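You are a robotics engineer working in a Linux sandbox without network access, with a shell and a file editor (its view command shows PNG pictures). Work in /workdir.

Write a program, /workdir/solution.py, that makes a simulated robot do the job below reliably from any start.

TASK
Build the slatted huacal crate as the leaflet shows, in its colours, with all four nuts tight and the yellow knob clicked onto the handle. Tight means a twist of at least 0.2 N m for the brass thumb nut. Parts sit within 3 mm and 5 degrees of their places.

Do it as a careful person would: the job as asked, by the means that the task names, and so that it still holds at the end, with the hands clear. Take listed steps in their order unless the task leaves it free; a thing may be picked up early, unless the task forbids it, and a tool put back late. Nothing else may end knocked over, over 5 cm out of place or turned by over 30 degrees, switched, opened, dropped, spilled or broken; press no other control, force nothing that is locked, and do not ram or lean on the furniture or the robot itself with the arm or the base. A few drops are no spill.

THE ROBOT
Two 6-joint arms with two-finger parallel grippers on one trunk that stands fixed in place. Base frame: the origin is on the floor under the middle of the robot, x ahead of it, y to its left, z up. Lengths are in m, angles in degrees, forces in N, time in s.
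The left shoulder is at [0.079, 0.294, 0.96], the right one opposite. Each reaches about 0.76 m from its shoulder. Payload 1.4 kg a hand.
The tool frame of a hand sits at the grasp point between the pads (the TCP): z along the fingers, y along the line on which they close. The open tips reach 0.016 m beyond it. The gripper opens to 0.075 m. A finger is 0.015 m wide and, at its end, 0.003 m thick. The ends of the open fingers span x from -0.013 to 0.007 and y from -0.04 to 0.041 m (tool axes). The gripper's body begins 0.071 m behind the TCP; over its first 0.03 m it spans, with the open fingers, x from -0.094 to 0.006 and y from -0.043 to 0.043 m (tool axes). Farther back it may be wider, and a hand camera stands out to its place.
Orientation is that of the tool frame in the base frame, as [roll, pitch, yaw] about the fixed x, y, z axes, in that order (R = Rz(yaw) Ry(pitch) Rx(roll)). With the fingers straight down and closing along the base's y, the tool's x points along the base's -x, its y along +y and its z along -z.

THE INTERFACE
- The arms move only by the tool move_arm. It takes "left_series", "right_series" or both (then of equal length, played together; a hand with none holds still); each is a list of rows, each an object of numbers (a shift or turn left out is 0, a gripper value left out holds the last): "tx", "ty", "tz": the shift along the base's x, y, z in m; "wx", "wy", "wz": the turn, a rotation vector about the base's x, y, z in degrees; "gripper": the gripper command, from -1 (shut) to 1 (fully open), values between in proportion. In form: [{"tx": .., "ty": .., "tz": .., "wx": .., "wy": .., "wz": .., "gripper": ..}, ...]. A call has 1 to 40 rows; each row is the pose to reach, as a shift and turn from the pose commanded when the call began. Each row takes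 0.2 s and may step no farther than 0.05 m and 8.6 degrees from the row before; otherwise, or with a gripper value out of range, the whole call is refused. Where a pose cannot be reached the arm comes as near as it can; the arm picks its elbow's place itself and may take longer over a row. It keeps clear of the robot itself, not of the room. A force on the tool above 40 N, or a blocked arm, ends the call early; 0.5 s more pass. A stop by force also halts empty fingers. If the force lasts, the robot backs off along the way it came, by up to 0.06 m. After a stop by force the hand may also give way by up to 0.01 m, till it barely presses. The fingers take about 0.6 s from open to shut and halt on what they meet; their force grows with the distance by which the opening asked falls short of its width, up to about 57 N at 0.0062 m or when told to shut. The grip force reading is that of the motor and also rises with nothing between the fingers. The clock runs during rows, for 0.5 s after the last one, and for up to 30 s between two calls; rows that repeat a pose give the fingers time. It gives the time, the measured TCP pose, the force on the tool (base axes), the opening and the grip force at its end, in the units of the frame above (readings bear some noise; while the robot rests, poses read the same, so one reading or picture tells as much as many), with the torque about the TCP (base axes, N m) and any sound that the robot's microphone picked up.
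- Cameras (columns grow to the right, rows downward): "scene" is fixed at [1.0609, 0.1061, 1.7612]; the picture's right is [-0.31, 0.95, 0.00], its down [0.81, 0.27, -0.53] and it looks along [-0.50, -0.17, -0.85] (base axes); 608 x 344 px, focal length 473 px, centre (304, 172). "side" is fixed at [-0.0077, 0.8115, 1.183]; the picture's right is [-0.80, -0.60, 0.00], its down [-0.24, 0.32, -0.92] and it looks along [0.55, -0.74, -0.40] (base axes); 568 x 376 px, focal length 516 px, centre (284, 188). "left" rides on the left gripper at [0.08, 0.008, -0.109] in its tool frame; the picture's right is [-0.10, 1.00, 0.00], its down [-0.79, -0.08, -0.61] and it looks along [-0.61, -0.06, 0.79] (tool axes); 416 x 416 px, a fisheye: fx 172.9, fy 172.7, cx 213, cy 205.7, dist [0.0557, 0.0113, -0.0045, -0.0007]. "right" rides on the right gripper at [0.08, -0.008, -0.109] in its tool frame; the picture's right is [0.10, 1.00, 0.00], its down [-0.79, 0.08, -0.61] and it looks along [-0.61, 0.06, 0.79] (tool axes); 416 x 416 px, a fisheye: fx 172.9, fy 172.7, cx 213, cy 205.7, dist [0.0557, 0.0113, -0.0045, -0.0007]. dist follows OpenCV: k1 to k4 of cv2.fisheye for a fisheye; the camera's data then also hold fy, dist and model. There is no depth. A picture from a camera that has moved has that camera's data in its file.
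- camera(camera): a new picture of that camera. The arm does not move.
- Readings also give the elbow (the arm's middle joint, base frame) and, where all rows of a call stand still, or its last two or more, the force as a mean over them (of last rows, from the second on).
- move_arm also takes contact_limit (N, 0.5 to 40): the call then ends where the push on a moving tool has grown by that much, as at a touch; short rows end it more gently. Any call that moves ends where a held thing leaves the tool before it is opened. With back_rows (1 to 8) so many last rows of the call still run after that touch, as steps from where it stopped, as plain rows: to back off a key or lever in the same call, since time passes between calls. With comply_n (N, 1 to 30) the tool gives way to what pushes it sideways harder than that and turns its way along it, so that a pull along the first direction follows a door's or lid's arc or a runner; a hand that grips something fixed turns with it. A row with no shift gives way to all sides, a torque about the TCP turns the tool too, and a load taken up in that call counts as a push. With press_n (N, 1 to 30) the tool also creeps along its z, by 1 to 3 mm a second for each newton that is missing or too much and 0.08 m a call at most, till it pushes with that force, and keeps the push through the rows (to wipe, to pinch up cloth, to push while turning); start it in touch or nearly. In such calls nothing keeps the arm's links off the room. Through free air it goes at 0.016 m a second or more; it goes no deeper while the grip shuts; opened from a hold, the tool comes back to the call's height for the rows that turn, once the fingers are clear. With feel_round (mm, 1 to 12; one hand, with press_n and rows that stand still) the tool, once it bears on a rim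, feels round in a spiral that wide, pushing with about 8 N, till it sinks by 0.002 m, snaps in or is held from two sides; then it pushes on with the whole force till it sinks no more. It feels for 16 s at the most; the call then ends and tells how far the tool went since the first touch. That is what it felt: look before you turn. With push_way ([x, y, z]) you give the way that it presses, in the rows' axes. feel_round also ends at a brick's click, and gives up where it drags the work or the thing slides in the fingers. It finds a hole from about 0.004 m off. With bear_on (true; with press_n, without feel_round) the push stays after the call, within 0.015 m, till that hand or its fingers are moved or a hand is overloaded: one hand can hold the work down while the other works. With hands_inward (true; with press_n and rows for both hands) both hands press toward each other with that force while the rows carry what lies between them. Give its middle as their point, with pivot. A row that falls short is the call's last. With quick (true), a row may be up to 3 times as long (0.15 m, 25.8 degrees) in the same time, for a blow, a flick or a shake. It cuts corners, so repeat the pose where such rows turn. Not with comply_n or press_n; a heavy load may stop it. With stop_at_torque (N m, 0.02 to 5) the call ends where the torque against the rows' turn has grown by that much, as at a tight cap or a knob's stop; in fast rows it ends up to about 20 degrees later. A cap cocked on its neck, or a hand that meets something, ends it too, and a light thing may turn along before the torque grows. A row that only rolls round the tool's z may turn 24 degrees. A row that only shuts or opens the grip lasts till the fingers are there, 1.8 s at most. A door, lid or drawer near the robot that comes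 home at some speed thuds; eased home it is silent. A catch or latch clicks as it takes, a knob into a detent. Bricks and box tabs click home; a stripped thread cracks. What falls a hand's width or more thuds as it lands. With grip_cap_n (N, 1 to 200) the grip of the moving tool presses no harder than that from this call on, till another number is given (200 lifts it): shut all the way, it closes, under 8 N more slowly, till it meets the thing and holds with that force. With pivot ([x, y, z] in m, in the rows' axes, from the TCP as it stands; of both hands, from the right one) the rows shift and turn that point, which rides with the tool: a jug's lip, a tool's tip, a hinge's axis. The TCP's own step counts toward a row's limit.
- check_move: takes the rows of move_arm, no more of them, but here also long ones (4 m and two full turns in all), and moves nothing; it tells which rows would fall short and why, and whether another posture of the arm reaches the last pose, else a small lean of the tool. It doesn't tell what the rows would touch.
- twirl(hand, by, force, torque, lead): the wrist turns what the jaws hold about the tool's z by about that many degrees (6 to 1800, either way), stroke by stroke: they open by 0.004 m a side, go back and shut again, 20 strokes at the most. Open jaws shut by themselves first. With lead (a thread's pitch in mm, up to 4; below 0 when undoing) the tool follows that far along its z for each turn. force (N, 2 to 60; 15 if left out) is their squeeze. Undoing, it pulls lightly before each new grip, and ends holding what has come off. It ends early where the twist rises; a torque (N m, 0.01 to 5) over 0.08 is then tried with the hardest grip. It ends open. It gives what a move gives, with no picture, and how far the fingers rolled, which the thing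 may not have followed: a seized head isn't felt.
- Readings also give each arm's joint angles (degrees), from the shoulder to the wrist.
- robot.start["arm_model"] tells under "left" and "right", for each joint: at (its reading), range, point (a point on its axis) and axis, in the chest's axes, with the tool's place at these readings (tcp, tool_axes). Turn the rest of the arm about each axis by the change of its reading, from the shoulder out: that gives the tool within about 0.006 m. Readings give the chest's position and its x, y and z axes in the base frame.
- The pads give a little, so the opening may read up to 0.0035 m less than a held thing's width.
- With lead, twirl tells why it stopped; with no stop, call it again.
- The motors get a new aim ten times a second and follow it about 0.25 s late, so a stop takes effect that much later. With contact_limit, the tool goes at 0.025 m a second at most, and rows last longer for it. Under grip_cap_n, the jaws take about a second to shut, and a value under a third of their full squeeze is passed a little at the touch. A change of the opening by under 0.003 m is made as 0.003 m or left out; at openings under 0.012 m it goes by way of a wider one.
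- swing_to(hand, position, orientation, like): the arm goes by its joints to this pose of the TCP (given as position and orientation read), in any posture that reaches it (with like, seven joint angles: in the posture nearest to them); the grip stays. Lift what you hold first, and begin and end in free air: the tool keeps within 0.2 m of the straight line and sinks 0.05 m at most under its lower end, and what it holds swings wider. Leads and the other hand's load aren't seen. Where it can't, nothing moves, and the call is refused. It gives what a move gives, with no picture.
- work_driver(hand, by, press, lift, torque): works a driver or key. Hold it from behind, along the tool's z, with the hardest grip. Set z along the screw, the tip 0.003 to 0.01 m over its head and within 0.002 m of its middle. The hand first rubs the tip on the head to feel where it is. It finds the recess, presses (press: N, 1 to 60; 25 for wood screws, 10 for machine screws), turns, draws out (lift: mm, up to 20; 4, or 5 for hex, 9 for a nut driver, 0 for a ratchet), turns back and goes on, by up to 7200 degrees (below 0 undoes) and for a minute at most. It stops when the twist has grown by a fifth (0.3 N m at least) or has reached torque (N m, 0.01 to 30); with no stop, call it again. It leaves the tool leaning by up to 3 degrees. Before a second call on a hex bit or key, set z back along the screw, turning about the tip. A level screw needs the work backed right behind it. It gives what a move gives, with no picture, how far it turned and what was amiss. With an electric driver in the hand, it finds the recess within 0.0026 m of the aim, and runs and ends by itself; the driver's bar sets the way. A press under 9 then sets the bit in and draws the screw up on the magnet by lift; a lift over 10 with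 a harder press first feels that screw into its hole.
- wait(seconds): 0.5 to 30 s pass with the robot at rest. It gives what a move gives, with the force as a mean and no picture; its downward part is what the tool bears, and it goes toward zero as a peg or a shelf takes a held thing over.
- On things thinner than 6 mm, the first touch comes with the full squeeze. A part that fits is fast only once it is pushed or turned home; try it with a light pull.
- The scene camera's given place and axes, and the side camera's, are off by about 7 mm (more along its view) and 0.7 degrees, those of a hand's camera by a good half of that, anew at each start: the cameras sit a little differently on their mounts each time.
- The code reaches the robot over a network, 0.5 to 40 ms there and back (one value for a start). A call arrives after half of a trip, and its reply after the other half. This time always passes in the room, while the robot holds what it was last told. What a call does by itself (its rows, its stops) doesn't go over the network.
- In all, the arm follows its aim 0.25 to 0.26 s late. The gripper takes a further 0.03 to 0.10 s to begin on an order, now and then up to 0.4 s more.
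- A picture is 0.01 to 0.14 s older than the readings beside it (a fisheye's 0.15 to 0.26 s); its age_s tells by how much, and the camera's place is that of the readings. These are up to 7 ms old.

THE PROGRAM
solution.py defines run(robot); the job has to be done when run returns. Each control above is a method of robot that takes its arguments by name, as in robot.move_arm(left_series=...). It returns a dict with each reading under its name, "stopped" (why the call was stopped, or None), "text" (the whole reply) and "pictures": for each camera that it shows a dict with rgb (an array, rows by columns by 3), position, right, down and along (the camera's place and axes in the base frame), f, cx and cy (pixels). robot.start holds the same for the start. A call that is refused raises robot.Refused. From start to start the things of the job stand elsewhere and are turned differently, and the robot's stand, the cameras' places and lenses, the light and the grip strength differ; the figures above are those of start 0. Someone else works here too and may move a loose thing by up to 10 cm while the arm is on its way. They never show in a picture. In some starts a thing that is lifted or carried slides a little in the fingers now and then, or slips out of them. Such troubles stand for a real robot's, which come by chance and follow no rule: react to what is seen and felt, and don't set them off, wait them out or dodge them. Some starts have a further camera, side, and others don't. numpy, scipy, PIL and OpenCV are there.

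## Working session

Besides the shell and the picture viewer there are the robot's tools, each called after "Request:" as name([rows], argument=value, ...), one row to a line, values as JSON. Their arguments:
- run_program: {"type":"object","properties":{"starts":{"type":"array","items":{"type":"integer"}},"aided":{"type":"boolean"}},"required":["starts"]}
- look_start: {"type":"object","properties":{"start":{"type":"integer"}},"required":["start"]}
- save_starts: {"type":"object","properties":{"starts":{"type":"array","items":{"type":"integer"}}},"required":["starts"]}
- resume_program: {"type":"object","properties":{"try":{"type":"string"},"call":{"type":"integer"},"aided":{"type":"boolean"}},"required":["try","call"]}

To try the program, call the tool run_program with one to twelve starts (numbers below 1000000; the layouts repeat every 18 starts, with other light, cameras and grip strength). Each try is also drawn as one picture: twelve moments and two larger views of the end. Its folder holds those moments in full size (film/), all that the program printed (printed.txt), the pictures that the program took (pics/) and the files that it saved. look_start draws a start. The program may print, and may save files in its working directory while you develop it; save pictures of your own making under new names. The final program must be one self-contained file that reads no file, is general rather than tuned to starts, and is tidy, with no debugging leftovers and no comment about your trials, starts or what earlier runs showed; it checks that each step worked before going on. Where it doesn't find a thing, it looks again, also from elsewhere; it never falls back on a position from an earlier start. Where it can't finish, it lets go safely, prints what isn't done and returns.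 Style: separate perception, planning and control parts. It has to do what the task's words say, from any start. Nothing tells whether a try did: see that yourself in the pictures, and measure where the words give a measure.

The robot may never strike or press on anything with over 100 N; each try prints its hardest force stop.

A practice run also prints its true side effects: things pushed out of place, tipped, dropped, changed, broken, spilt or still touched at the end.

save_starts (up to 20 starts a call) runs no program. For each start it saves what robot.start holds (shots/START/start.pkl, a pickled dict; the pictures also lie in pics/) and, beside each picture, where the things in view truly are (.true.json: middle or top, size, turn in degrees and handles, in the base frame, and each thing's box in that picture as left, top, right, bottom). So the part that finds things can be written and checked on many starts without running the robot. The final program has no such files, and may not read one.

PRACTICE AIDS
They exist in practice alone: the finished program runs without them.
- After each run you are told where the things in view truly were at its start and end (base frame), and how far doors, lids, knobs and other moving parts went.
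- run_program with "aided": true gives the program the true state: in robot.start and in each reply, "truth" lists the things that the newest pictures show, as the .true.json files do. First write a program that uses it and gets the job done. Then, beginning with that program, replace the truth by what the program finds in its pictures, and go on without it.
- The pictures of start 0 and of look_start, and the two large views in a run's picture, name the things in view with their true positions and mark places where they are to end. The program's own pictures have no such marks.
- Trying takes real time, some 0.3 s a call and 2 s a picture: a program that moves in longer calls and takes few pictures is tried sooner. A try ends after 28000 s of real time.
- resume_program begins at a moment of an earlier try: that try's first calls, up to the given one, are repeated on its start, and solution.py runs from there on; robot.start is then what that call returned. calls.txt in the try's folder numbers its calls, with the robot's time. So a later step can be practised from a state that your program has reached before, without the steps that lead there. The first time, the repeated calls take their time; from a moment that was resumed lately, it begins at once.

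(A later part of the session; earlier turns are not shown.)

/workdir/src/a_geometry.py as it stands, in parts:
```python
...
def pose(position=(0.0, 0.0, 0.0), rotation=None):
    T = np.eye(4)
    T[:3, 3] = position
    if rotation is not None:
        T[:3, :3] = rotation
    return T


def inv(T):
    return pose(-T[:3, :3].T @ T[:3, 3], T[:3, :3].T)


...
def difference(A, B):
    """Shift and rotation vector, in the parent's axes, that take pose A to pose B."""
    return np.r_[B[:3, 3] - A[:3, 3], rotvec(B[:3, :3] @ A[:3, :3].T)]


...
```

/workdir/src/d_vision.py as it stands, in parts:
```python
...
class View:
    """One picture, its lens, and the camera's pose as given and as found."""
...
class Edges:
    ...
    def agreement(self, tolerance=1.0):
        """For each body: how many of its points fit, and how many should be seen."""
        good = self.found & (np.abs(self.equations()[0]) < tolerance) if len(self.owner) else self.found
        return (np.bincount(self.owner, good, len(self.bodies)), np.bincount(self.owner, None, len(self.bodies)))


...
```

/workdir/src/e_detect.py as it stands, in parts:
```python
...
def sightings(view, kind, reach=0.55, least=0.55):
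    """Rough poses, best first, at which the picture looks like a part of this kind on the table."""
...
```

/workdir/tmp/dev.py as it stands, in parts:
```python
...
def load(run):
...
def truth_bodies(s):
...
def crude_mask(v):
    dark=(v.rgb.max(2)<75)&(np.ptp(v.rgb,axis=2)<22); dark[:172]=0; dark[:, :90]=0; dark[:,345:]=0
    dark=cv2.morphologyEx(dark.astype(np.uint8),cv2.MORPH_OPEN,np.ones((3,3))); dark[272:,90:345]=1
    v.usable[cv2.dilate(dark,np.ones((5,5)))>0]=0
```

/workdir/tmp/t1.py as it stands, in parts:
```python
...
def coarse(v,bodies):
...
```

```bash
cd /workdir && cat exp/base.py exp/simple.py exp/e2.py tmp/dev.py tmp/t1.py
```

```text
import pickle, time, os
np.set_printoptions(precision=4, suppress=True, linewidth=170)
class Rec:
    """development recorder"""
    def __init__(self, robot):
        self._r=robot; self.start=robot.start; self.Refused=robot.Refused; self.n=0
        self.f=open('log.pkl','wb'); self._put('start',{},robot.start)
    def _put(self,name,kw,r):
        r=dict(r); r['pictures']={c:dict({k:v for k,v in p.items() if k!='rgb'},png=cv2.imencode('.png',p['rgb'])[1]) for c,p in r.get('pictures',{}).items()}
        pickle.dump((self.n,name,kw,r),self.f); self.f.flush()
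    def __getattr__(self,name):
        fn=getattr(self._r,name)
        def call(**kw):
            r=fn(**kw); self.n+=1; self._put(name,kw,r); return r
        return call

_logf=open('dev.txt','w')
def log(*a): print(*a,file=_logf); _logf.flush()
def read_pose(r,side):
    return pose(r[side+'_position'],Rotation.from_euler('xyz',r[side+'_orientation'],degrees=True).as_matrix())
class SArm:
    def __init__(s,robot,side):
        s.r=robot; s.side=side; m=-1 if side=='left' else 1
        s.ch=Chain([.06,-.3*m,.96],m); s.last=robot.start; s.cmd=read_pose(robot.start,side)
    @property
    def T(s): return read_pose(s.last,s.side)
    def sync(s):
        s.last=s.r.swing_to(hand=s.side,position=list(s.last[s.side+'_position']),orientation=list(s.last[s.side+'_orientation']))
    def rows(s,poses,grip=None,**kw):
        rows=[]
        for T in poses:
            d=difference(s.cmd,T); w=np.degrees(d[3:])
            row=dict(tx=float(d[0]),ty=float(d[1]),tz=float(d[2]),wx=float(w[0]),wy=float(w[1]),wz=float(w[2]))
            if grip is not None: row['gripper']=float(grip/0.0375-1)
            rows.append(row)
        s.last=s.r.move_arm(**{s.side+'_series':rows},**kw); s.cmd=poses[-1]
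        odd=[l for l in s.last['text'].split('\n') if not l.startswith(('left_','right_','chest','time_s')) and 'joints allow' not in l]
        if odd or s.last['stopped']: log('   !',s.last['stopped'],odd)
        return s.last
    def go(s,T,step=0.045,grip=None,hold=0,**kw):
        assert s.ch.margin(T)>0,(s.ch.inverse(T))
        d=difference(s.cmd,T); n=max(1,int(np.ceil(max(np.linalg.norm(d[:3])/step,np.linalg.norm(d[3:])/np.radians(8)))))
        ps=[displaced(s.cmd,d*(i+1)/n) for i in range(n)]+[T]*hold
        if min(s.ch.margin(p) for p in ps)<0: return s.goj(T,grip)
        return s.rows(ps,grip,**kw)
    def goj(s,T,grip=None):
        a,b=s.ch.inverse(s.cmd),s.ch.inverse(T)
        for n in range(1,41):
            ps=[s.ch.forward(a+(b-a)*i/n) for i in range(n+1)]
            ds=np.array([difference(p,q) for p,q in zip(ps,ps[1:])])
            if np.linalg.norm(ds[:,:3],axis=1).max()<.048 and np.linalg.norm(ds[:,3:],axis=1).max()<np.radians(8.3): break
        return s.rows(ps[1:],grip)
    def grip(s,w,n=1,**kw): return s.rows([s.cmd]*n,w,**kw)
    def pic(s): return s.r.camera(camera=s.side)['pictures'][s.side]
    def show(s,tag=''):
        d=difference(s.cmd,s.T); r=s.last
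        log(tag,s.r.n,'t',r['time_s'],'pos',s.T[:3,3],'err',np.round(d[:3]*1e3,1),np.round(np.degrees(d[3:]),1),'dq',np.round(np.degrees(s.ch.inverse(s.T)-s.ch.inverse(s.cmd)),2),'F',r[s.side+'_force'],'w',r[s.side+'_grip_width'])
def P(x,y,z,h=0,l=0,b=0): return pose([x,y,z],hand_rotation(*np.radians([h,l,b])))
def run(robot):
    R=Rec(robot); L=SArm(R,'left'); Q=SArm(R,'right')
    th=robot.start['truth']
    get=lambda n:[t for t in th if n in t['name']]
    c=get('floor')[0]['centre']; rod=get('rod')[0]['centre']
    for A,sg in ((L,1),(Q,-1)):
        A.sync(); home=A.cmd
        def view(T):
            if A.ch.margin(T)>0.05: A.go(T,hold=2); A.show(); A.pic(); return True
        view(P(.42,sg*.3,.97,0,20))
        for w in (.05,.022,0.): A.grip(w,2); A.pic()
        view(P(.42,sg*.45,.95,sg*30,25)); view(P(.45,sg*.3,.87,0,25)); view(P(.38,sg*.3,.86,-sg*60,10)); view(P(.35,sg*.3,.86,sg*70,10))
        view(P(.40,sg*.2,.92,-sg*30,25))
        if sg<0:
            for b in get('blue'):
                for h in (0,70): view(P(b['centre'][0]+.03,b['centre'][1],.86,h,25))
            view(P(.40,sg*.2,.92,-sg*30,25))
        view(P(rod[0]+.02,rod[1],.90,-sg*30,20)); view(P(c[0],c[1]+sg*.12,.91,-sg*70,20)); view(P(c[0]-.02,c[1],.91,-sg*30,35))
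        base=P(c[0]-.05,c[1]+sg*.04,.92,-sg*45,20)
        if view(base):
            for ax in range(6):
                for k in (1,2,3,2,1,0) if ax in(0,1,2,5) else ():
                    d=np.zeros(6); d[ax]=k*(.002 if ax<3 else .012); A.rows([displaced(base,d)]*2); A.show(f'step{ax} {k}'); A.pic()
        A.go(P(.3,sg*.35,1.0,0,10))
    # push the floor sideways by a post with shut fingers, and the rest
    R.camera(camera='scene')
    f=get('floor')[0]; F=pose([*c[:2],.74],rot_z(np.radians(f['yaw'])))
    posts=apply(F,[(x,y,.1) for x in(.095,-.095) for y in(.062,-.062)]); p=min(posts,key=lambda p:np.linalg.norm(p[:2]-[.06,.3]))
    h=np.degrees(np.arctan2(p[1]-.3,p[0]-.06))
    L.grip(.06); L.go(P(p[0],p[1],.93,h,25)); L.pic(); L.go(P(p[0],p[1],.85,h,25),step=.02); L.pic(); L.grip(0,2); L.show('post'); L.pic()
    for k in range(1,5): L.go(P(p[0]+.02*k,p[1]+.0*k,.85,h,25+2*k),step=.01); L.show('drag'); L.pic()
    L.grip(.06); L.go(P(p[0],p[1],.96,h,25)); R.camera(camera='scene')
import pickle, glob, json, sys, time, os
os.environ.setdefault('OPENBLAS_NUM_THREADS','1')
for f in sorted(glob.glob('/workdir/src/[a-z]_*.py')): exec(compile(open(f).read(),f,'exec'))
sys.path.insert(0,'/workdir/tmp'); from mont import mont
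np.set_printoptions(precision=3,suppress=True,linewidth=170)
def load(run):
    out=[]; f=open(f'/workdir/runs/{run}/log.pkl','rb')
    while True:
        try: out.append(pickle.load(f))
        except EOFError: break
    files=sorted(glob.glob(f'/workdir/runs/{run}/pics/*.png')); cams={}
    for p in files: cams.setdefault(p.split('_')[-1][:-4],[]).append(p)
    last=None
    for e in out:
        n,name,kw,r=e[:4]
        if 'left_position' in r: last=r
        r['last']=last
        for c,p in r.get('pictures',{}).items():
            if 'png' in p: p['rgb']=cv2.imdecode(p['png'],1)
            else: p['file']=cams[c].pop(0); p['rgb']=cv2.imread(p['file'])[...,::-1]
    return out
def rp(r,side): return pose(r[side+'_position'],Rotation.from_euler('xyz',r[side+'_orientation'],degrees=True).as_matrix())
def truth_bodies(s):
    th={}
    for f in glob.glob(f'/workdir/shots/{s%18}/pics/*.true.json'):
        for t in json.load(open(f))['things']: th[(t['name'],tuple(t['centre']))]=t
    out=[]
    for t in th.values():
        k={'huacal':'floor','wooden':'rod'}.get(t['name'].split()[0],t['name'].split()[0]); yaw=t['yaw']-(90 if k=='rod' else 0)
        out.append(Body(k,pose([*t['centre'][:2],TABLE_Z],rot_z(np.radians(yaw)))))
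    return out
def draw(view,E,s=3,box=None):
    im=cv2.resize(view.rgb[...,::-1].astype(np.uint8),None,fx=s,fy=s,interpolation=cv2.INTER_CUBIC)
    if E is not None and len(E.owner):
        uv=view.pixels(E.points()); m=np.abs(E.equations()[0]) if hasattr(E,'found') else np.zeros(len(uv))
        for i,p in enumerate(uv):
            ok=(E.found[i] and m[i]<1) if hasattr(E,'found') else True
            cv2.circle(im,tuple(np.rint(((p+.5)*s-.5)*4).astype(int)),4,(255,0,255) if ok else (0,255,255),-1,cv2.LINE_AA,2)
    if box: im=im[int(box[1]*s):int(box[3]*s),int(box[0]*s):int(box[2]*s)]
    return im
def crude_mask(v):
    dark=(v.rgb.max(2)<75)&(np.ptp(v.rgb,axis=2)<22); dark[:172]=0; dark[:, :90]=0; dark[:,345:]=0
    dark=cv2.morphologyEx(dark.astype(np.uint8),cv2.MORPH_OPEN,np.ones((3,3))); dark[272:,90:345]=1
    v.usable[cv2.dilate(dark,np.ones((5,5)))>0]=0
exec(open('/workdir/tmp/dev.py').read())
def coarse(v,bodies):
    pts=[];cols=[]
    for b in bodies:
        c,h,paint=b.shape.boxes[0] if b.shape.boxes else (None,)*3
        if c is None: continue
        for x in np.linspace(-.9,.9,12):
            for y in (np.linspace(-.8,.8,5) if b.kind=='floor' else [0]):
                pts.append(apply(b.pose,c+h*[x,y,1])); cols.append(paint)
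    pts=np.array(pts); cols=unit(np.array(cols,float)); p=apply(inv(v.pose),pts)
    ok=v.sees(v.project(p)); p=p[ok]; cols=cols[ok]
    img=cv2.GaussianBlur(v.rgb,(0,0),1.2)
    g=np.radians(np.arange(-8,8.1,1)); W=np.array(np.meshgrid(g,g,g)).reshape(3,-1).T
    Rs=Rotation.from_rotvec(W).as_matrix()
    c=v.sample(v.project(np.einsum('kij,ni->knj',Rs,p)),img)
    sc=(np.exp(-((unit(c)-cols)**2).sum(2)/.08**2)*(c.max(2)>110)).mean(1)
    v.pose=v.pose@pose(rotation=Rs[sc.argmax()])
if __name__=='__main__':
  ims=[]; res={}
  for s in [1,5,3,10]:
    L=load(f'004_start{s}'); B=truth_bodies(s)
    for b in B: b.doubt=np.array([.0004,.0004,0,0,0,.006])
    for n,name,kw,r in L:
        if 'left' in r['pictures'] and (n==0 or n>8):
            v=View(r['pictures']['left']); crude_mask(v); t=time.time(); coarse(v,B); t1=time.time()
            E=fit(v,B,np.array([.02]*3+[.1]*3),(8,6,4,3,2,1.5)); g,a=E.agreement()
            T=rp(r['last'],'left'); Tt=v.pose@inv(v.given)@T; d=difference(T,Tt)
            ch=Chain([.06,.3,.96],-1)
            print(s,n,'%.2f %.2f'%(t1-t,time.time()-t1),int(g.sum()),a.sum(),'dpos',np.round(d[:3]*1e3,1),'drot',np.round(np.degrees(d[3:]),2),'tool',np.round(np.degrees(own_step(T,Tt)[3:]),2),'dq',np.round(np.degrees(ch.inverse(Tt)-ch.inverse(T)),2))
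            res[s,n]=v.pose
            if s==1 and n in(13,25): ims.append(draw(v,E,2.3,(0,0,416,280)))
  mont(ims,'/workdir/tmp/a.png',2,1); pickle.dump(res,open('/workdir/tmp/e1poses.pkl','wb'))
```

View /workdir/start0/pics/000_scene.png

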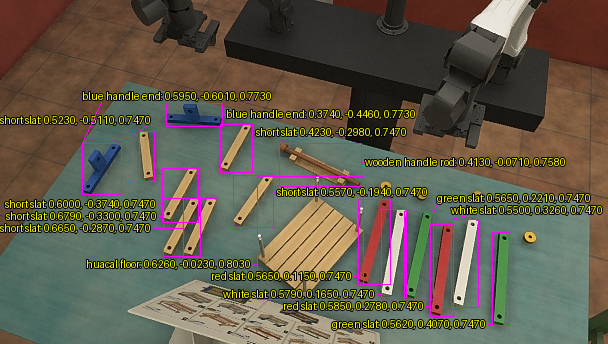

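```bash
cd /workdir && cat tmp/mont.py tmp/rect.py tmp/t2.py tmp/t3.py; cat shots/0/pics/000_scene.true.json | python -c "
import json,sys
d=json.load(sys.stdin)
print(d.keys())
for t in d['things']: print(t)
"; cat runs/005_start19/dev.txt | head -60
```

```text
import sys,cv2,numpy as np
def mont(files,out,cols=3,s=1.5,box=None):
    ims=[]
    for f in files:
        im=cv2.imread(f) if isinstance(f,str) else f
        if box: im=im[box[1]:box[3],box[0]:box[2]]
        im=cv2.resize(im,None,fx=s,fy=s,interpolation=cv2.INTER_CUBIC)
        if isinstance(f,str): cv2.putText(im,f.split('/')[-1][:-4],(3,14),0,.5,(0,255,255),1)
        ims.append(im)
    h=max(i.shape[0] for i in ims); w=max(i.shape[1] for i in ims)
    ims=[cv2.copyMakeBorder(i,0,h-i.shape[0],0,w-i.shape[1],0) for i in ims]
    while len(ims)%cols: ims.append(ims[0]*0)
    cv2.imwrite(out,np.vstack([np.hstack(ims[i:i+cols]) for i in range(0,len(ims),cols)]))
if __name__=='__main__':
    a=sys.argv; box=None
    if a[4].count(',')==3: box=[int(x) for x in a[4].split(',')]; a.pop(4)
    mont(a[4:],a[1],int(a[2]),float(a[3]),box)
import cv2,json,numpy as np
def rect(path,uv,fov=30,size=600,flip=False):
    j=json.load(open(path[:-4]+'.json')); im=cv2.imread(path)
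    K=np.array([[j['f'],0,j['cx']],[0,j['fy'],j['cy']],[0,0,1]]); D=np.array(j['dist'])
    p=cv2.fisheye.undistortPoints(np.array([[uv]],float),K,D)[0,0]; z=np.r_[p,1]; z/=np.linalg.norm(z)
    x=np.cross([0,1,0],z); x/=np.linalg.norm(x); y=np.cross(z,x)
    if flip: x,y=-x,-y
    f=size/2/np.tan(np.radians(fov/2))
    m1,m2=cv2.fisheye.initUndistortRectifyMap(K,D,np.array([x,y,z]),np.array([[f,0,size/2],[0,f,size/2],[0,0,1]]),(size,size),cv2.CV_32FC1)
    return cv2.remap(im,m1,m2,cv2.INTER_CUBIC)
exec(open('/workdir/tmp/t1.py').read().split("if __name__")[0])
import collections
stats=collections.defaultdict(list); tabs=[]
for s in range(18):
    d=pickle.load(open(f'/workdir/shots/{s}/start.pkl','rb')); B=truth_bodies(s)
    for b in B: b.doubt=np.array([.0004,.0004,0,0,0,.006])
    for cam in ('left','right','scene'):
        v=View(d['pictures'][cam])
        if cam!='scene': crude_mask(v)
        coarse(v,B); E=fit(v,B,np.array([.02]*3+[.1]*3),(8,6,4,3,2,1.5)); g,a=E.agreement()
        P=np.array([[x,y,.74] for x in np.arange(.36,.66,.01) for y in np.arange(-.5,.5,.01)]); uv=v.pixels(P)
        dep,face,col,own=cast(v.pose[:3,3],v.rays(uv),B); c=v.sample(uv[(own<0)&v.sees(uv)]); c=c[c[:,1]>1.1*c[:,0]]; tab=np.median(c,0); tabs.append(tab)
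        stats['table']+=list(c[::20]/tab)
        for b,gg,aa in zip(B,g,a):
            if aa>30 and gg>.7*aa:
                if b.kind=='rod': p=[[x,0,.024] for x in(-.05,0,.05)]
                elif b.kind=='floor': p=[[x,y,.016] for x in(-.05,0,.05) for y in (0,.03)]
                else: p=[[x,0,.014] for x in(-.04,-.03,.03,.04)]
                uv=v.pixels(apply(b.pose,p)); uv=uv[v.sees(uv)]
                if len(uv): stats[b.kind]+=list(v.sample(uv)/tab)
tabs=np.array(tabs); print('table',tabs.mean(0),tabs.min(0),tabs.max(0), np.log(tabs[:,0]/tabs[:,1]).std(), np.log(tabs[:,2]/tabs[:,1]).std())
for k,c in stats.items():
    c=np.array(c)*[105,138,130]; f=np.log(np.c_[(c[:,0]+8)/(c[:,1]+8),(c[:,2]+8)/(c[:,1]+8),c.mean(1)])
    print(k,len(c),np.median(c,0).round(),np.percentile(f,[3,50,97],axis=0).T.round(2).tolist())
exec(open('/workdir/tmp/dev.py').read())
ims=[]
for s in [0,4,6,12,14,15]:
    d=pickle.load(open(f'/workdir/shots/{s}/start.pkl','rb')); B=truth_bodies(s)
    for cam in ('left','right','scene'):
        v=View(d['pictures'][cam])
        if cam!='scene': crude_mask(v)
        t=time.time(); o=[]; im=np.clip(v.rgb,0,255).astype(np.uint8)[...,::-1].copy()
        for k in ['floor','short','red','white','green','blue','rod','nut']:
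            for T in sightings(v,k):
                c=[b for b in B if b.kind==k]
                if c:
                    b=min(c,key=lambda b:np.linalg.norm(b.position-T[:3,3])); o.append('%s %.0f/%.0f'%(k[:3],1e3*np.linalg.norm(b.position-T[:3,3]),np.degrees(wrap(yaw_of(T)-yaw_of(b.pose),np.pi*(2 if k=='rod' else 1)))))
                else: o.append('nut')
        print(s,cam,'%.2f'%(time.time()-t),', '.join(o))
        if s in(4,12):
            sh=tint_image(v); cols=np.array([COLOUR[k][::-1] for k in TINTS]); ims.append((sh@cols).astype(np.uint8))
mont(ims,'/workdir/tmp/a.png',3,1)
dict_keys(['time_s', 'things'])
{'name': 'huacal floor', 'centre': [0.626, -0.023, 0.803], 'size': [0.212, 0.146, 0.127], 'yaw': 158.0, 'tilt': 0, 'foot_top_z': [0.74, 0.867], 'box': [257, 176, 363, 299]}
{'name': 'short slat', 'centre': [0.557, -0.194, 0.747], 'size': [0.15, 0.022, 0.014], 'yaw': -10.0, 'tilt': 0, 'foot_top_z': [0.74, 0.754], 'box': [233, 175, 273, 227]}
{'name': 'short slat', 'centre': [0.665, -0.287, 0.747], 'size': [0.15, 0.022, 0.014], 'yaw': 3.0, 'tilt': 0, 'foot_top_z': [0.74, 0.754], 'box': [183, 198, 217, 257]}
{'name': 'red slat', 'centre': [0.585, 0.278, 0.747], 'size': [0.216, 0.022, 0.014], 'yaw': 2.0, 'tilt': 0, 'foot_top_z': [0.74, 0.754], 'box': [430, 224, 453, 316]}
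{'name': 'red slat', 'centre': [0.565, 0.115, 0.747], 'size': [0.216, 0.022, 0.014], 'yaw': 0.0, 'tilt': 0, 'foot_top_z': [0.74, 0.754], 'box': [358, 199, 390, 284]}
{'name': 'short slat', 'centre': [0.679, -0.33, 0.747], 'size': [0.15, 0.022, 0.014], 'yaw': 180.0, 'tilt': 0, 'foot_top_z': [0.74, 0.754], 'box': [163, 198, 200, 256]}
{'name': 'short slat', 'centre': [0.6, -0.374, 0.747], 'size': [0.15, 0.022, 0.014], 'yaw': 0.0, 'tilt': 0, 'foot_top_z': [0.74, 0.754], 'box': [162, 168, 198, 222]}
{'name': 'white slat', 'centre': [0.579, 0.165, 0.747], 'size': [0.216, 0.022, 0.014], 'yaw': 3.0, 'tilt': 0, 'foot_top_z': [0.74, 0.754], 'box': [381, 209, 406, 297]}
{'name': 'white slat', 'centre': [0.55, 0.326, 0.747], 'size': [0.216, 0.022, 0.014], 'yaw': -1.0, 'tilt': 0, 'foot_top_z': [0.74, 0.754], 'box': [451, 219, 478, 307]}
{'name': 'short slat', 'centre': [0.423, -0.298, 0.747], 'size': [0.15, 0.022, 0.014], 'yaw': 178.0, 'tilt': 0, 'foot_top_z': [0.74, 0.754], 'box': [220, 124, 252, 172]}
{'name': 'short slat', 'centre': [0.523, -0.511, 0.747], 'size': [0.15, 0.022, 0.014], 'yaw': 34.0, 'tilt': 0, 'foot_top_z': [0.74, 0.754], 'box': [139, 131, 154, 181]}
{'name': 'green slat', 'centre': [0.562, 0.407, 0.747], 'size': [0.216, 0.022, 0.014], 'yaw': 3.0, 'tilt': 0, 'foot_top_z': [0.74, 0.754], 'box': [492, 232, 509, 325]}
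{'name': 'green slat', 'centre': [0.565, 0.221, 0.747], 'size': [0.216, 0.022, 0.014], 'yaw': 0.0, 'tilt': 0, 'foot_top_z': [0.74, 0.754], 'box': [404, 211, 433, 299]}
{'name': 'blue handle end', 'centre': [0.374, -0.446, 0.773], 'size': [0.15, 0.022, 0.066], 'yaw': -76.0, 'tilt': 0, 'foot_top_z': [0.74, 0.806], 'box': [166, 103, 222, 126]}
{'name': 'blue handle end', 'centre': [0.595, -0.601, 0.773], 'size': [0.15, 0.022, 0.066], 'yaw': 1.0, 'tilt': 0, 'foot_top_z': [0.74, 0.806], 'box': [82, 143, 121, 194]}
{'name': 'wooden handle rod', 'centre': [0.413, -0.071, 0.758], 'size': [0.024, 0.024, 0.234], 'yaw': 168.0, 'tilt': 90, 'foot_top_z': [0.745, 0.771], 'box': [279, 143, 361, 186]}
 2 t 2.3 pos [0.4185 0.2959 0.9681] err [-1.5 -4.1 -1.9] [-0.   0.2  0.3] dq [-0.7  -0.12  0.55 -0.22 -0.34 -0.94] F [0.2, -0.9, 0.1] w 0.0749
 10 t 7.5 pos [0.4155 0.4486 0.9478] err [-4.5 -1.4 -2.2] [-0.3  0.3 -0.3] dq [ 0.16 -0.63  1.19 -0.19  0.34  0.4 ] F [-0.2, -0.5, -0.7] w 0.0
 12 t 9.2 pos [0.4521 0.2992 0.872 ] err [ 2.1 -0.8  2. ] [-0.1 -0.3  0.3] dq [-0.11  0.02 -0.44  0.12 -0.07 -0.37] F [-0.6, 0.4, 0.3] w 0.0
 14 t 11.8 pos [0.3806 0.3017 0.8584] err [ 0.6  1.7 -1.6] [-0.   0.1  0.2] dq [ 0.33  0.34 -0.05 -0.18  0.07  0.15] F [-0.1, -0.4, -0.2] w 0.0
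 16 t 16.1 pos [0.3519 0.2981 0.86  ] err [ 1.9 -1.9  0. ] [-0.2  0.1 -0.2] dq [-0.28  0.45 -0.53  0.17  0.18 -0.09] F [0.8, 0.4, -0.8] w 0.0
 18 t 19.7 pos [0.399  0.2008 0.9206] err [-1.   0.8  0.6] [-0.2 -0.1  0.5] dq [ 0.12 -0.44  0.41 -0.18 -0.01 -0.37] F [-0.3, 0.2, 0.4] w 0.0
 20 t 21.9 pos [ 0.3254 -0.0486  0.9005] err [-3.6  2.4  0.5] [-0.2 -0.1 -0.3] dq [-0.18 -1.16  1.71 -0.79  0.06  0.14] F [0.3, 0.0, 0.2] w 0.0
 22 t 23.8 pos [0.4312 0.0882 0.9116] err [1.2 4.2 1.6] [ 0.2 -0.5  0.3] dq [ 0.4  -0.63  0.61 -0.3  -0.38  0.21] F [-1.5, 0.1, -0.7] w 0.0
 24 t 25.9 pos [ 0.4102 -0.0349  0.9118] err [0.2 1.1 1.8] [ 0.   0.2 -0.5] dq [ 0.23 -0.15 -0.26  0.5   0.5   0.5 ] F [0.1, 1.2, -0.5] w 0.0
 26 t 27.5 pos [0.3802 0.0035 0.9212] err [ 0.2 -0.5  1.2] [-0.3 -0.1  0.1] dq [ 0.01 -0.2   0.08 -0.17  0.08 -0.09] F [-2.5, 3.1, -1.7] w 0.0
step0 1 28 t 28.4 pos [0.3816 0.004  0.9216] err [-0.4 -0.   1.6] [-0.2 -0.2  0.1] dq [-0.04 -0.4   0.28 -0.19 -0.03 -0.13] F [-0.2, 0.4, -0.1] w 0.0
step0 2 30 t 29.4 pos [0.3831 0.004  0.9205] err [-0.9 -0.   0.5] [-0.1 -0.1  0.1] dq [-0.08 -0.36  0.46 -0.3  -0.05 -0.17] F [0.1, 0.9, -0.7] w 0.0
step0 3 32 t 30.3 pos [0.3858 0.0044 0.9206] err [-0.2  0.4  0.6] [-0.2 -0.2  0.1] dq [ 0.02 -0.4   0.52 -0.42 -0.01 -0.08] F [-1.0, 0.9, -0.4] w 0.0
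step0 2 34 t 31.3 pos [0.3855 0.0039 0.9207] err [ 1.5 -0.1  0.7] [-0.2 -0.2 -0. ] dq [ 0.13 -0.03 -0.06 -0.2   0.06  0.12] F [-0.3, -0.1, 0.4] w 0.0
step0 1 36 t 32.2 pos [0.3835 0.0045 0.9191] err [ 1.5  0.5 -0.9] [ 0.1  0.1 -0.1] dq [ 0.19  0.3  -0.26  0.07  0.09  0.27] F [0.6, 0.5, 0.1] w 0.0
step0 0 38 t 33.2 pos [0.3806 0.0054 0.9172] err [ 0.6  1.4 -2.8] [ 0.4  0.4 -0.1] dq [ 0.19  0.44 -0.1   0.16  0.08  0.28] F [0.8, -0.5, 0.3] w 0.0
step1 1 40 t 34.1 pos [0.3803 0.0064 0.9176] err [ 0.3  0.4 -2.4] [ 0.4  0.4 -0. ] dq [ 0.06  0.53 -0.33  0.3  -0.    0.06] F [1.1, -0.3, -0.4] w 0.0
step1 2 42 t 35.1 pos [0.38   0.0081 0.9174] err [ 0.   0.1 -2.6] [0.3 0.3 0.1] dq [-0.    0.44 -0.13  0.08 -0.05 -0.09] F [0.8, 0.4, 0.7] w 0.0
step1 3 44 t 36.0 pos [0.3796 0.0096 0.9179] err [-0.4 -0.4 -2.1] [0.3 0.3 0.1] dq [-0.09  0.43 -0.23  0.19 -0.08 -0.17] F [0.9, -0.5, 0.8] w 0.0
step1 2 46 t 37.0 pos [0.3796 0.0095 0.9178] err [-0.4  1.5 -2.2] [0.4 0.4 0.1] dq [ 0.1   0.24  0.07  0.19 -0.02  0.01] F [-0.3, -0.1, 0.1] w 0.0
step1 1 48 t 37.9 pos [0.3791 0.0088 0.9177] err [-0.9  2.8 -2.3] [ 0.3  0.3 -0. ] dq [ 0.19 -0.14  0.67 -0.13  0.05  0.19] F [-1.2, 0.7, 0.0] w 0.0
step1 0 50 t 38.9 pos [0.3809 0.0058 0.9207] err [0.9 1.8 0.7] [-0.1 -0.1 -0.1] dq [ 0.27 -0.34  0.37 -0.23  0.14  0.35] F [-0.8, 0.6, -0.6] w 0.0
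step2 1 52 t 39.8 pos [0.3803 0.0056 0.9213] err [ 0.3  1.6 -0.7] [-0.1 -0.1 -0.1] dq [ 0.19 -0.27  0.58 -0.41  0.1   0.27] F [-0.3, 1.4, -0.7] w 0.0
step2 2 54 t 40.8 pos [0.3809 0.0044 0.9239] err [ 0.9  0.4 -0.1] [-0.2 -0.2 -0.1] dq [ 0.13 -0.19  0.36 -0.46  0.09  0.21] F [0.4, 0.1, -0.9] w 0.0
step2 3 56 t 41.7 pos [0.3801 0.0035 0.926 ] err [ 0.1 -0.5  0. ] [-0.2 -0.2 -0.1] dq [-0.03 -0.19  0.34 -0.44  0.03  0.06] F [-0.6, 0.2, -0.1] w 0.0
step2 2 58 t 42.7 pos [0.3806 0.0036 0.9257] err [ 0.6 -0.4  1.7] [-0.3 -0.1 -0.1] dq [ 0.06 -0.16 -0.1  -0.03  0.17  0.15] F [0.7, -0.2, 0.3] w 0.0
step2 1 60 t 43.6 pos [0.3794 0.0046 0.9227] err [-0.6  0.6  0.7] [-0.1 -0.  -0.1] dq [ 0.05 -0.31  0.31 -0.1   0.16  0.14] F [-0.2, -0.6, 0.2] w 0.0
step2 0 62 t 44.6 pos [0.38   0.0041 0.9216] err [0.  0.1 1.6] [-0.2 -0.2 -0.1] dq [ 0.02 -0.35  0.2  -0.15  0.05  0.11] F [0.9, -0.3, 0.6] w 0.0
step5 1 64 t 45.5 pos [0.3791 0.0051 0.9204] err [-0.9  1.1  0.4] [-0.   0.  -0.3] dq [ 0.04 -0.33  0.41 -0.07  0.11  0.31] F [-0.2, 0.2, -0.9] w 0.0
step5 2 66 t 46.5 pos [0.3792 0.0051 0.9204] err [-0.8  1.1  0.4] [-0.1  0.1 -0.2] dq [ 0.12 -0.31  0.38 -0.06  0.3   0.28] F [-0.6, 0.2, 0.0] w 0.0
step5 3 68 t 47.4 pos [0.3799 0.0054 0.9206] err [-0.1  1.4  0.6] [-0.2  0.2 -0.3] dq [ 0.26 -0.25  0.24  0.02  0.44  0.39] F [-0.5, -0.2, 0.2] w 0.0
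step5 2 70 t 48.4 pos [0.3799 0.0049 0.9211] err [-0.1  0.9  1.1] [-0.1 -0.   0.3] dq [ 0.11 -0.28  0.19 -0.01  0.03 -0.2 ] F [-0.8, 0.3, -0.3] w 0.0
step5 1 72 t 49.3 pos [0.3799 0.0048 0.921 ] err [-0.1  0.8  1. ] [-0.1 -0.1  0.3] dq [ 0.06 -0.27  0.19 -0.02 -0.08 -0.24] F [0.0, 0.3, -0.8] w 0.0
step5 0 74 t 50.2 pos [0.3804 0.0053 0.921 ] err [0.4 1.3 1. ] [ 0.1 -0.3  0.4] dq [ 0.04 -0.27  0.19 -0.04 -0.39 -0.25] F [0.4, 0.9, 0.2] w 0.0
 78 t 55.0 pos [ 0.4169 -0.2975  0.9717] err [-3.1  2.5  1.7] [0.3 0.3 0.1] dq [ 0.27 -0.42  0.06  0.66 -0.21  0.26] F [0.7, -0.7, -0.4] w 0.0749
 86 t 60.2 pos [ 0.4148 -0.4482  0.9498] err [-5.2  1.8 -0.2] [0.4 0.5 0.1] dq [-0.14 -0.68  0.75  0.51 -0.27 -0.18] F [-0.8, -0.8, -0.4] w 0.0
 88 t 62.0 pos [ 0.4494 -0.3006  0.8751] err [-0.6 -0.6  5.1] [ 0.2 -0.3 -0.2] dq [-0.16 -0.8  -0.13  0.62 -0.14  0.12] F [-0.7, 0.5, -0.1] w 0.0
 90 t 64.5 pos [ 0.3809 -0.3014  0.8586] err [ 0.9 -1.4 -1.4] [-0.1  0.1 -0.2] dq [-0.21  0.36 -0.12 -0.19  0.08 -0.02] F [1.1, -0.6, 0.4] w 0.0
 92 t 68.9 pos [ 0.3518 -0.2988  0.8597] err [ 1.8  1.2 -0.3] [ 0.3 -0.2  0.2] dq [ 0.08  0.23 -0.18 -0.25 -0.3  -0.05] F [-0.7, 0.5, -0.7] w 0.0
 94 t 72.4 pos [ 0.3991 -0.2018  0.9202] err [-0.9 -1.8  0.2] [-0.  -0.1 -0.4] dq [-0.19 -0.41  0.44 -0.18  0.16  0.2 ] F [0.2, -0.1, -0.1] w 0.0
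 96 t 74.2 pos [ 0.3063 -0.274   0.8591] err [ 0.3 -1.  -0.9] [-0.1  0.3  0.4] dq [-0.28  0.43 -0.17  0.02 -0.22 -0.6 ] F [1.2, 1.6, 0.1] w 0.0
 98 t 76.9 pos [ 0.3053 -0.2735  0.8593] err [-0.7 -0.5 -0.7] [-0.1 -0.1 -0.2] dq [-0.02 -0.17  0.34 -0.3   0.16  0.22] F [0.3, 0.6, 0.7] w 0.0
 100 t 79.7 pos [ 0.4105 -0.3069  0.8612] err [-0.5 -0.9  1.2] [ 0.1 -0.1  0.1] dq [-0.23 -0.3   0.08  0.12 -0.24 -0.29] F [-1.2, 0.2, 0.8] w 0.0
 102 t 82.4 pos [ 0.4109 -0.306   0.8603] err [-0.1  0.   0.3] [ 0.  -0.2 -0.3] dq [-0.02 -0.27  0.31 -0.37 -0.02  0.29] F [-0.2, 0.4, 0.4] w 0.0
 104 t 84.4 pos [ 0.4005 -0.2003  0.9173] err [ 0.5 -0.3 -2.7] [-0.   0.2  0.2] dq [-0.11  0.43  0.09 -0.27 -0.18 -0.31] F [-0.5, -1.7, -1.6] w 0.0
 106 t 86.1 pos [ 0.328  -0.0533  0.9018] err [-1.  -2.3  1.8] [ 0.3 -0.3  0.2] dq [-0.17 -0.94  0.84 -0.33 -0.14 -0.38] F [-1.4, -0.8, 1.2] w 0.0
 108 t 88.1 pos [ 0.4286 -0.1562  0.911 ] err [-1.4 -0.2  1. ] [-0.4 -0.2 -0.3] dq [ 0.23 -0.41  0.34 -0.07  0.52  0.44] F [-1.0, 0.6, -0.2] w 0.0
 110 t 90.2 pos [ 0.411  -0.0344  0.911 ] err [1.  1.6 1. ] [0.1 0.  0.4] dq [ 0.01  0.28 -0.6   0.29 -0.27 -0.24] F [-0.7, -0.8, -0.1] w 0.0
 112 t 91.8 pos [ 0.3814 -0.0761  0.9205] err [ 1.4 -0.1  0.5] [-0.1 -0.3 -0.3] dq [-0.01 -0.01 -0.07 -0.18  0.33  0.19] F [0.4, 0.6, -0.7] w 0.0
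step0 1 114 t 92.7 pos [ 0.3821 -0.0768  0.9205] err [ 0.1 -0.8  0.5] [-0.1 -0.3 -0.3] dq [ 0.01 -0.32  0.36 -0.29  0.33  0.22] F [0.5, 0.3, 0.0] w 0.0
step0 2 116 t 93.7 pos [ 0.3839 -0.0758  0.9197] err [-0.1  0.2 -0.3] [-0.1 -0.3 -0.3] dq [ 0.16 -0.12  0.26 -0.31  0.4   0.35] F [0.1, -0.5, 0.6] w 0.0
step0 3 118 t 94.6 pos [ 0.3858 -0.0758  0.9204] err [-0.2  0.2  0.4] [-0.1 -0.5 -0.4] dq [ 0.2  -0.36  0.45 -0.49  0.51  0.5 ] F [-1.2, -0.9, 0.0] w 0.0
step0 2 120 t 95.6 pos [ 0.3854 -0.0753  0.9204] err [1.4 0.7 0.4] [-0.1 -0.5 -0.3] dq [ 0.12 -0.01 -0.02 -0.35  0.45  0.33] F [-0.3, 0.0, 0.0] w 0.0
step0 1 122 t 96.5 pos [ 0.3836 -0.0762  0.919 ] err [ 1.6 -0.2 -1. ] [-0.2 -0.2 -0.3] dq [-0.02  0.25 -0.1  -0.21  0.35  0.17] F [0.4, 0.7, 0.2] w 0.0
step0 0 124 t 97.5 pos [ 0.381  -0.0769  0.9184] err [ 1.  -0.9 -1.6] [-0.3 -0.1 -0.2] dq [-0.05  0.26 -0.   -0.11  0.35  0.04] F [1.8, 0.8, 0.3] w 0.0
step1 1 126 t 98.4 pos [ 0.3797 -0.0746  0.9187] err [-0.3 -0.6 -1.3] [-0.2 -0.1 -0.2] dq [ 0.05 -0.02  0.31 -0.24  0.26  0.14] F [-0.2, -0.5, -0.1] w 0.0
step1 2 128 t 99.4 pos [ 0.3795 -0.0729  0.9191] err [-0.5 -0.9 -0.9] [-0.1 -0.1 -0.1] dq [-0.02 -0.18  0.45 -0.29  0.13  0.08] F [-0.4, -0.5, -0.4] w 0.0
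step1 3 130 t 100.3 pos [ 0.3794 -0.0702  0.92  ] err [-0.6 -0.2  0. ] [ 0.1 -0.2 -0.1] dq [ 0.06 -0.32  0.47 -0.37  0.12  0.16] F [-1.6, -0.8, -0.2] w 0.0
step1 2 132 t 101.3 pos [ 0.3806 -0.0713  0.9209] err [0.6 0.7 0.9] [ 0.2 -0.2 -0.3] dq [ 0.02 -0.11 -0.01 -0.2   0.06  0.32] F [-1.7, -0.5, -1.7] w 0.0
step1 1 134 t 102.2 pos [ 0.3803 -0.072   0.92  ] err [0.3 2.  0. ] [ 0.1 -0.2 -0.2] dq [ 0.26  0.1  -0.1  -0.24  0.22  0.45] F [0.3, 1.6, -1.1] w 0.0
```

```bash
cd /workdir && ls runs/005_start19/pics | head -80 | tr '\n' ' '; python tmp/mont.py tmp/a.png 4 1.1 runs/005_start19/pics/{003,005,007,009,011,013,015,017,019,021,023,025}_left.png
```

```text
000_left.json 000_left.png 000_right.json 000_right.png 000_scene.json 000_scene.png 000_side.json 000_side.png 003_left.json 003_left.png 005_left.json 005_left.png 007_left.json 007_left.png 010_left.json 010_left.png 012_left.json 012_left.png 014_left.json 014_left.png 017_left.json 017_left.png 019_left.json 019_left.png 022_left.json 022_left.png 024_left.json 024_left.png 026_left.json 026_left.png 029_left.json 029_left.png 031_left.json 031_left.png 033_left.json 033_left.png 035_left.json 035_left.png 037_left.json 037_left.png 040_left.json 040_left.png 042_left.json 042_left.png 044_left.json 044_left.png 046_left.json 046_left.png 048_left.json 048_left.png 050_left.json 050_left.png 053_left.json 053_left.png 055_left.json 055_left.png 057_left.json 057_left.png 059_left.json 059_left.png 061_left.json 061_left.png 063_left.json 063_left.png 066_left.json 066_left.png 068_left.json 068_left.png 070_left.json 070_left.png 072_left.json 072_left.png 074_left.json 074_left.png 076_left.json 076_left.png 079_left.json 079_left.png 081_left.json 081_left.png [ WARN:0@0.047] global loadsave.cpp:275 findDecoder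 imread_('runs/005_start19/pics/009_left.png'): can't open/read file: check file path/integrity
Traceback (most recent call last):
  File "/workdir/tmp/mont.py", line 17, in <module>
    mont(a[4:],a[1],int(a[2]),float(a[3]),box)
    ~~~~^^^^^^^^^^^^^^^^^^^^^^^^^^^^^^^^^^^^^^
  File "/workdir/tmp/mont.py", line 7, in mont
    im=cv2.resize(im,None,fx=s,fy=s,interpolation=cv2.INTER_CUBIC)
cv2.error: OpenCV(4.12.0) /io/opencv/modules/imgproc/src/resize.cpp:4208: error: (-215:Assertion failed) !ssize.empty() in function 'resize'
```

```bash
cd /workdir && python tmp/mont.py tmp/a.png 4 1.1 $(ls runs/005_start19/pics/*_left.png | sed -n 2,13p)
```

```text
(no output)
```

View /workdir/tmp/a.png

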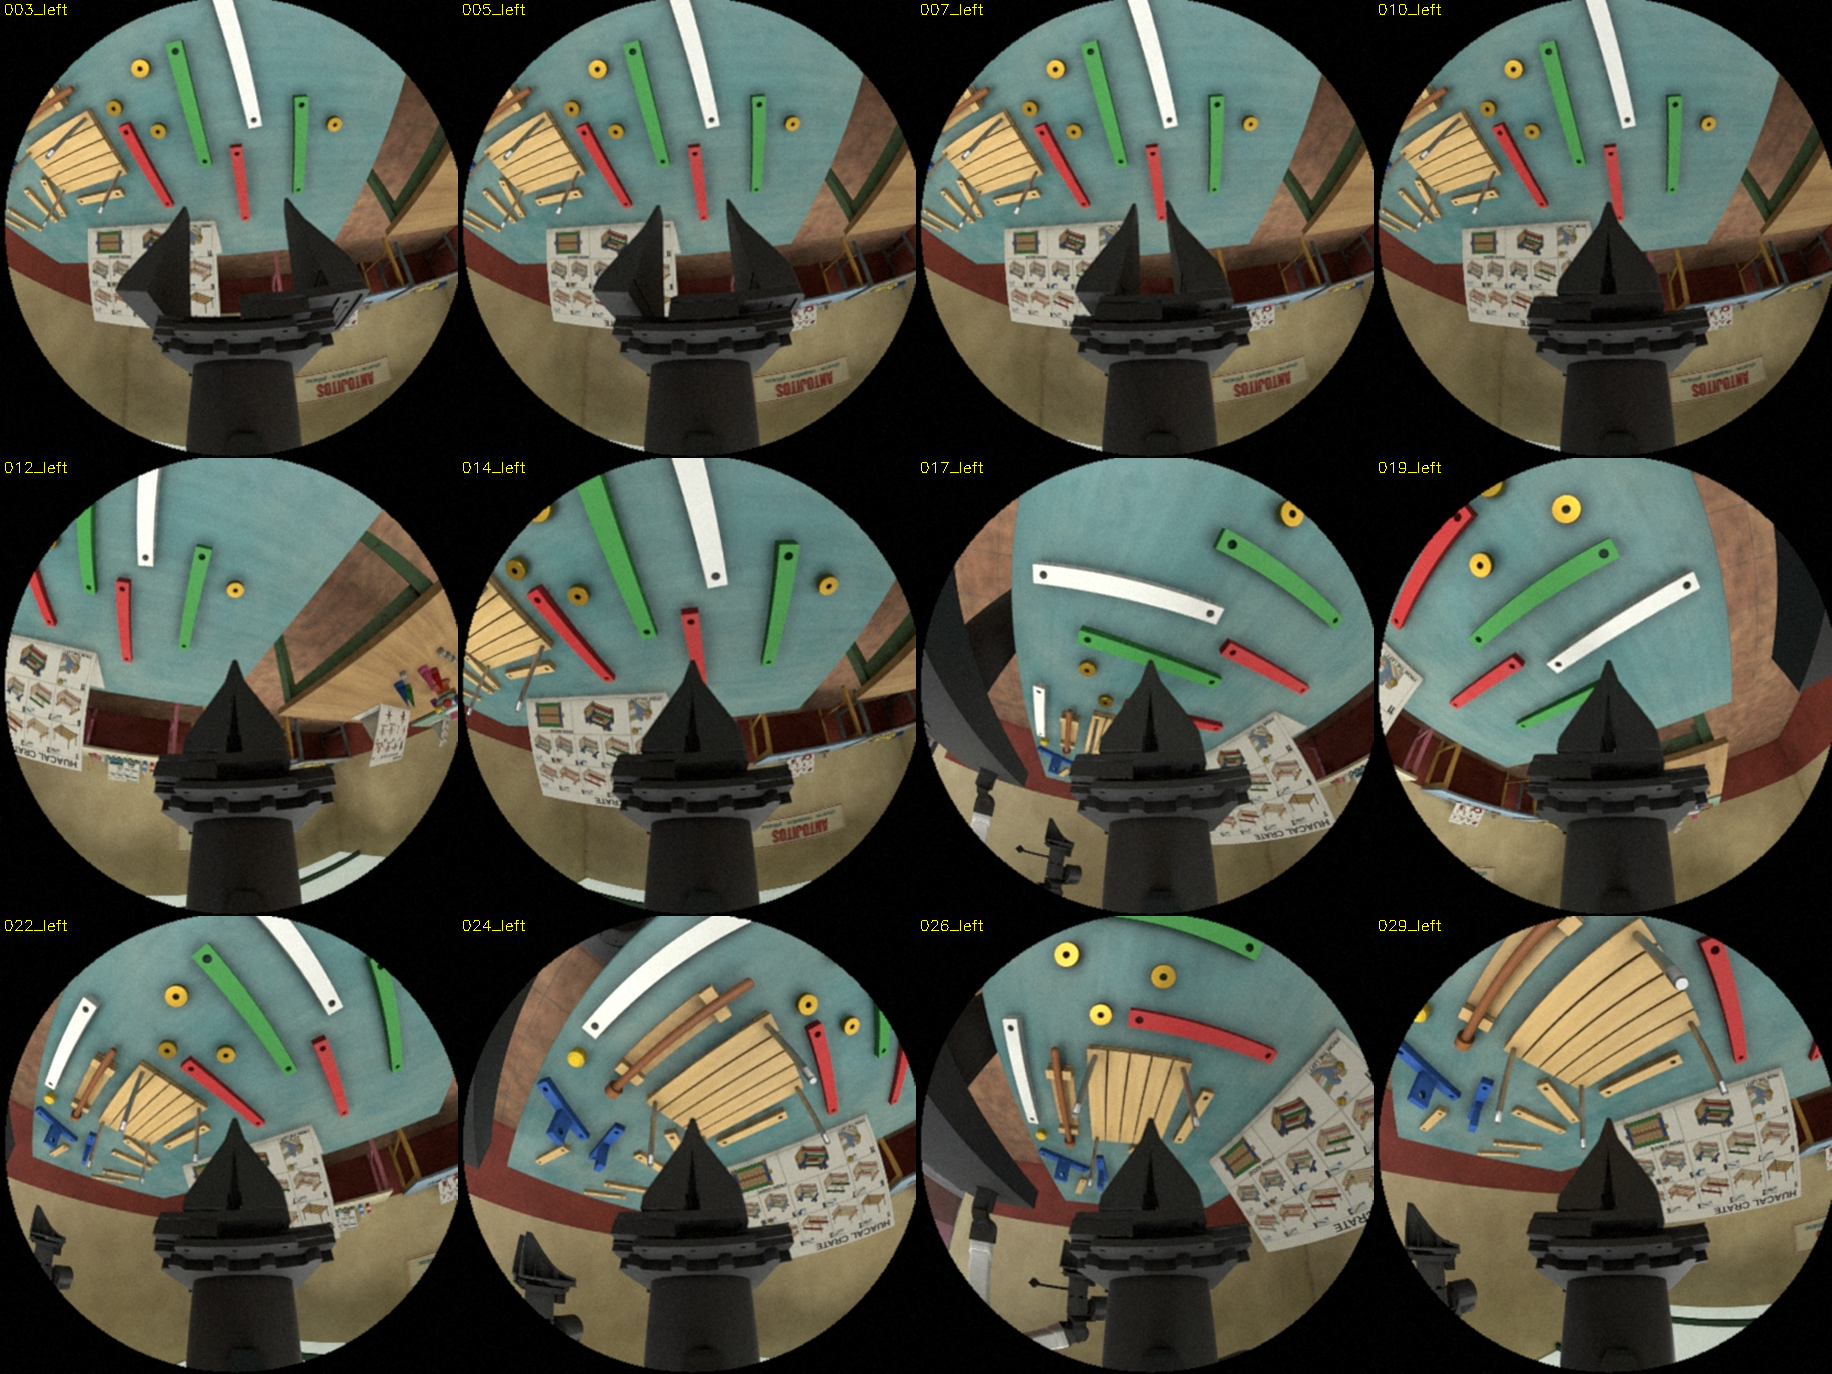

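```bash
cd /workdir && cat > tmp/ba0.py <<'E'
# camera poses for all e1/e2 pictures + nuts/knob/rest bodies per run
exec(open('/workdir/tmp/t1.py').read().split("if __name__")[0])
out={}
for run in ['004_start1','004_start5','004_start3','004_start10','005_start19','005_start10','005_start3']:
    s=int(run.split('start')[1]); L=load(run); B=truth_bodies(s)
    for b in B: b.doubt=np.array([.0004,.0004,0,0,0,.006])
    pics=[]; spots=[]; corr={}
    scene=[n for n,name,kw,r in L if n>0 and 'scene' in r['pictures']]; end=scene[0] if scene and run.startswith('005') else 1e9
    for n,name,kw,r in L:
        if n>end: break
        for side in('left','right'):
            if side in r['pictures']:
                v=View(r['pictures'][side]); crude_mask(v)
                near=[p for p in pics if p['side']==side and np.linalg.norm(p['given'][:3,3]-v.given[:3,3])<.02 and np.linalg.norm(difference(p['given'],v.given)[3:])<.07]
                if near: v.pose=near[-1]['pose']@inv(near[-1]['given'])@v.given; E=fit(v,B,np.array([.02]*3+[.1]*3),(3,2,1.5))
                else: coarse(v,B); E=fit(v,B,np.array([.02]*3+[.1]*3),(8,6,4,3,2,1.5))
                g,a=E.agreement()
                if g.sum()<.6*a.sum() or g.sum()<150: print('bad',run,n,g.sum(),a.sum()); continue
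                pics.append(dict(n=n,side=side,given=v.given,pose=v.pose.copy(),first=not near,r={k:x for k,x in r['last'].items() if k!='pictures'}))
                if not near:
                    for T in sightings(v,'nut',.3,.4):
                        if np.linalg.norm(T[:2,3]-v.pose[:2,3])<.25: spots.append(T[:2,3])
    spots=np.array(spots); cl=[]
    for p in spots:
        c=[k for k in cl if np.linalg.norm(np.mean(k,0)-p)<.012]
        c[0].append(p) if c else cl.append([p])
    print(run,len(pics),[(np.mean(k,0).round(3).tolist(),len(k)) for k in cl])
    out[run]=dict(pics=pics,bodies=[(b.kind,b.pose) for b in truth_bodies(s)],spots=[(np.mean(k,0),len(k)) for k in cl])
pickle.dump(out,open('/workdir/tmp/ba0.pkl','wb'))
E
time python tmp/ba0.py
```

```text
Traceback (most recent call last):
  File "/workdir/tmp/ba0.py", line 16, in <module>
    else: coarse(v,B); E=fit(v,B,np.array([.02]*3+[.1]*3),(8,6,4,3,2,1.5))
          ~~~~~~^^^^^
  File "<string>", line 15, in coarse
  File "/workdir/src/d_vision.py", line 80, in sample
    values = cv2.remap(image, grid, None, cv2.INTER_LINEAR, borderMode=cv2.BORDER_REPLICATE)
cv2.error: OpenCV(4.12.0) /io/opencv/modules/imgproc/src/imgwarp.cpp:1703: error: (-215:Assertion failed) !_map1.empty() in function 'remap'


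real	0m2.449s
user	0m2.170s
sys	0m0.205s
```

```bash
cd /workdir && sed -i "s/    ok=v.sees(v.project(p)); p=p\[ok\]; cols=cols\[ok\]/&\n    if not len(p): return/" tmp/t1.py && sed -i "s/^                v=View(r\['pictures'\]\[side\]); crude_mask(v)/                if run.startswith('004') and (side=='right' or 0<n<=8): continue\n&/" tmp/ba0.py && time python tmp/ba0.py
```

```text
004_start1 13 [([0.371, 0.116], 9), ([0.433, 0.173], 5), ([0.328, 0.184], 6), ([0.241, -0.153], 4)]
004_start5 13 [([0.356, 0.31], 1), ([0.348, 0.187], 5), ([0.309, 0.032], 5), ([0.407, -0.17], 1)]
004_start3 13 [([0.413, 0.314], 6), ([0.311, 0.481], 1), ([0.257, 0.478], 1), ([0.587, 0.193], 1)]
004_start10 13 [([0.278, 0.249], 4), ([0.242, 0.129], 3), ([0.253, 0.183], 4), ([0.308, -0.054], 4)]
005_start19 81 [([0.37, 0.116], 8), ([0.432, 0.172], 8), ([0.327, 0.182], 6), ([0.456, 0.47], 3), ([0.241, -0.152], 4), ([0.362, -0.137], 1), ([0.296, -0.122], 1)]
005_start10 81 [([0.278, 0.249], 4), ([0.243, 0.129], 5), ([0.252, 0.183], 4), ([0.412, -0.451], 6), ([0.309, -0.053], 6), ([0.472, -0.288], 2)]
005_start3 80 [([0.412, 0.314], 9), ([0.312, 0.48], 3), ([0.257, 0.478], 1), ([0.362, -0.16], 9), ([0.26, 0.562], 1), ([0.587, 0.193], 1), ([0.404, -0.221], 1), ([0.392, 0.004], 1), ([0.446, -0.164], 1), ([0.302, 0.1], 1)]
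real	1m13.057s
user	1m11.712s
sys	0m1.844s
```

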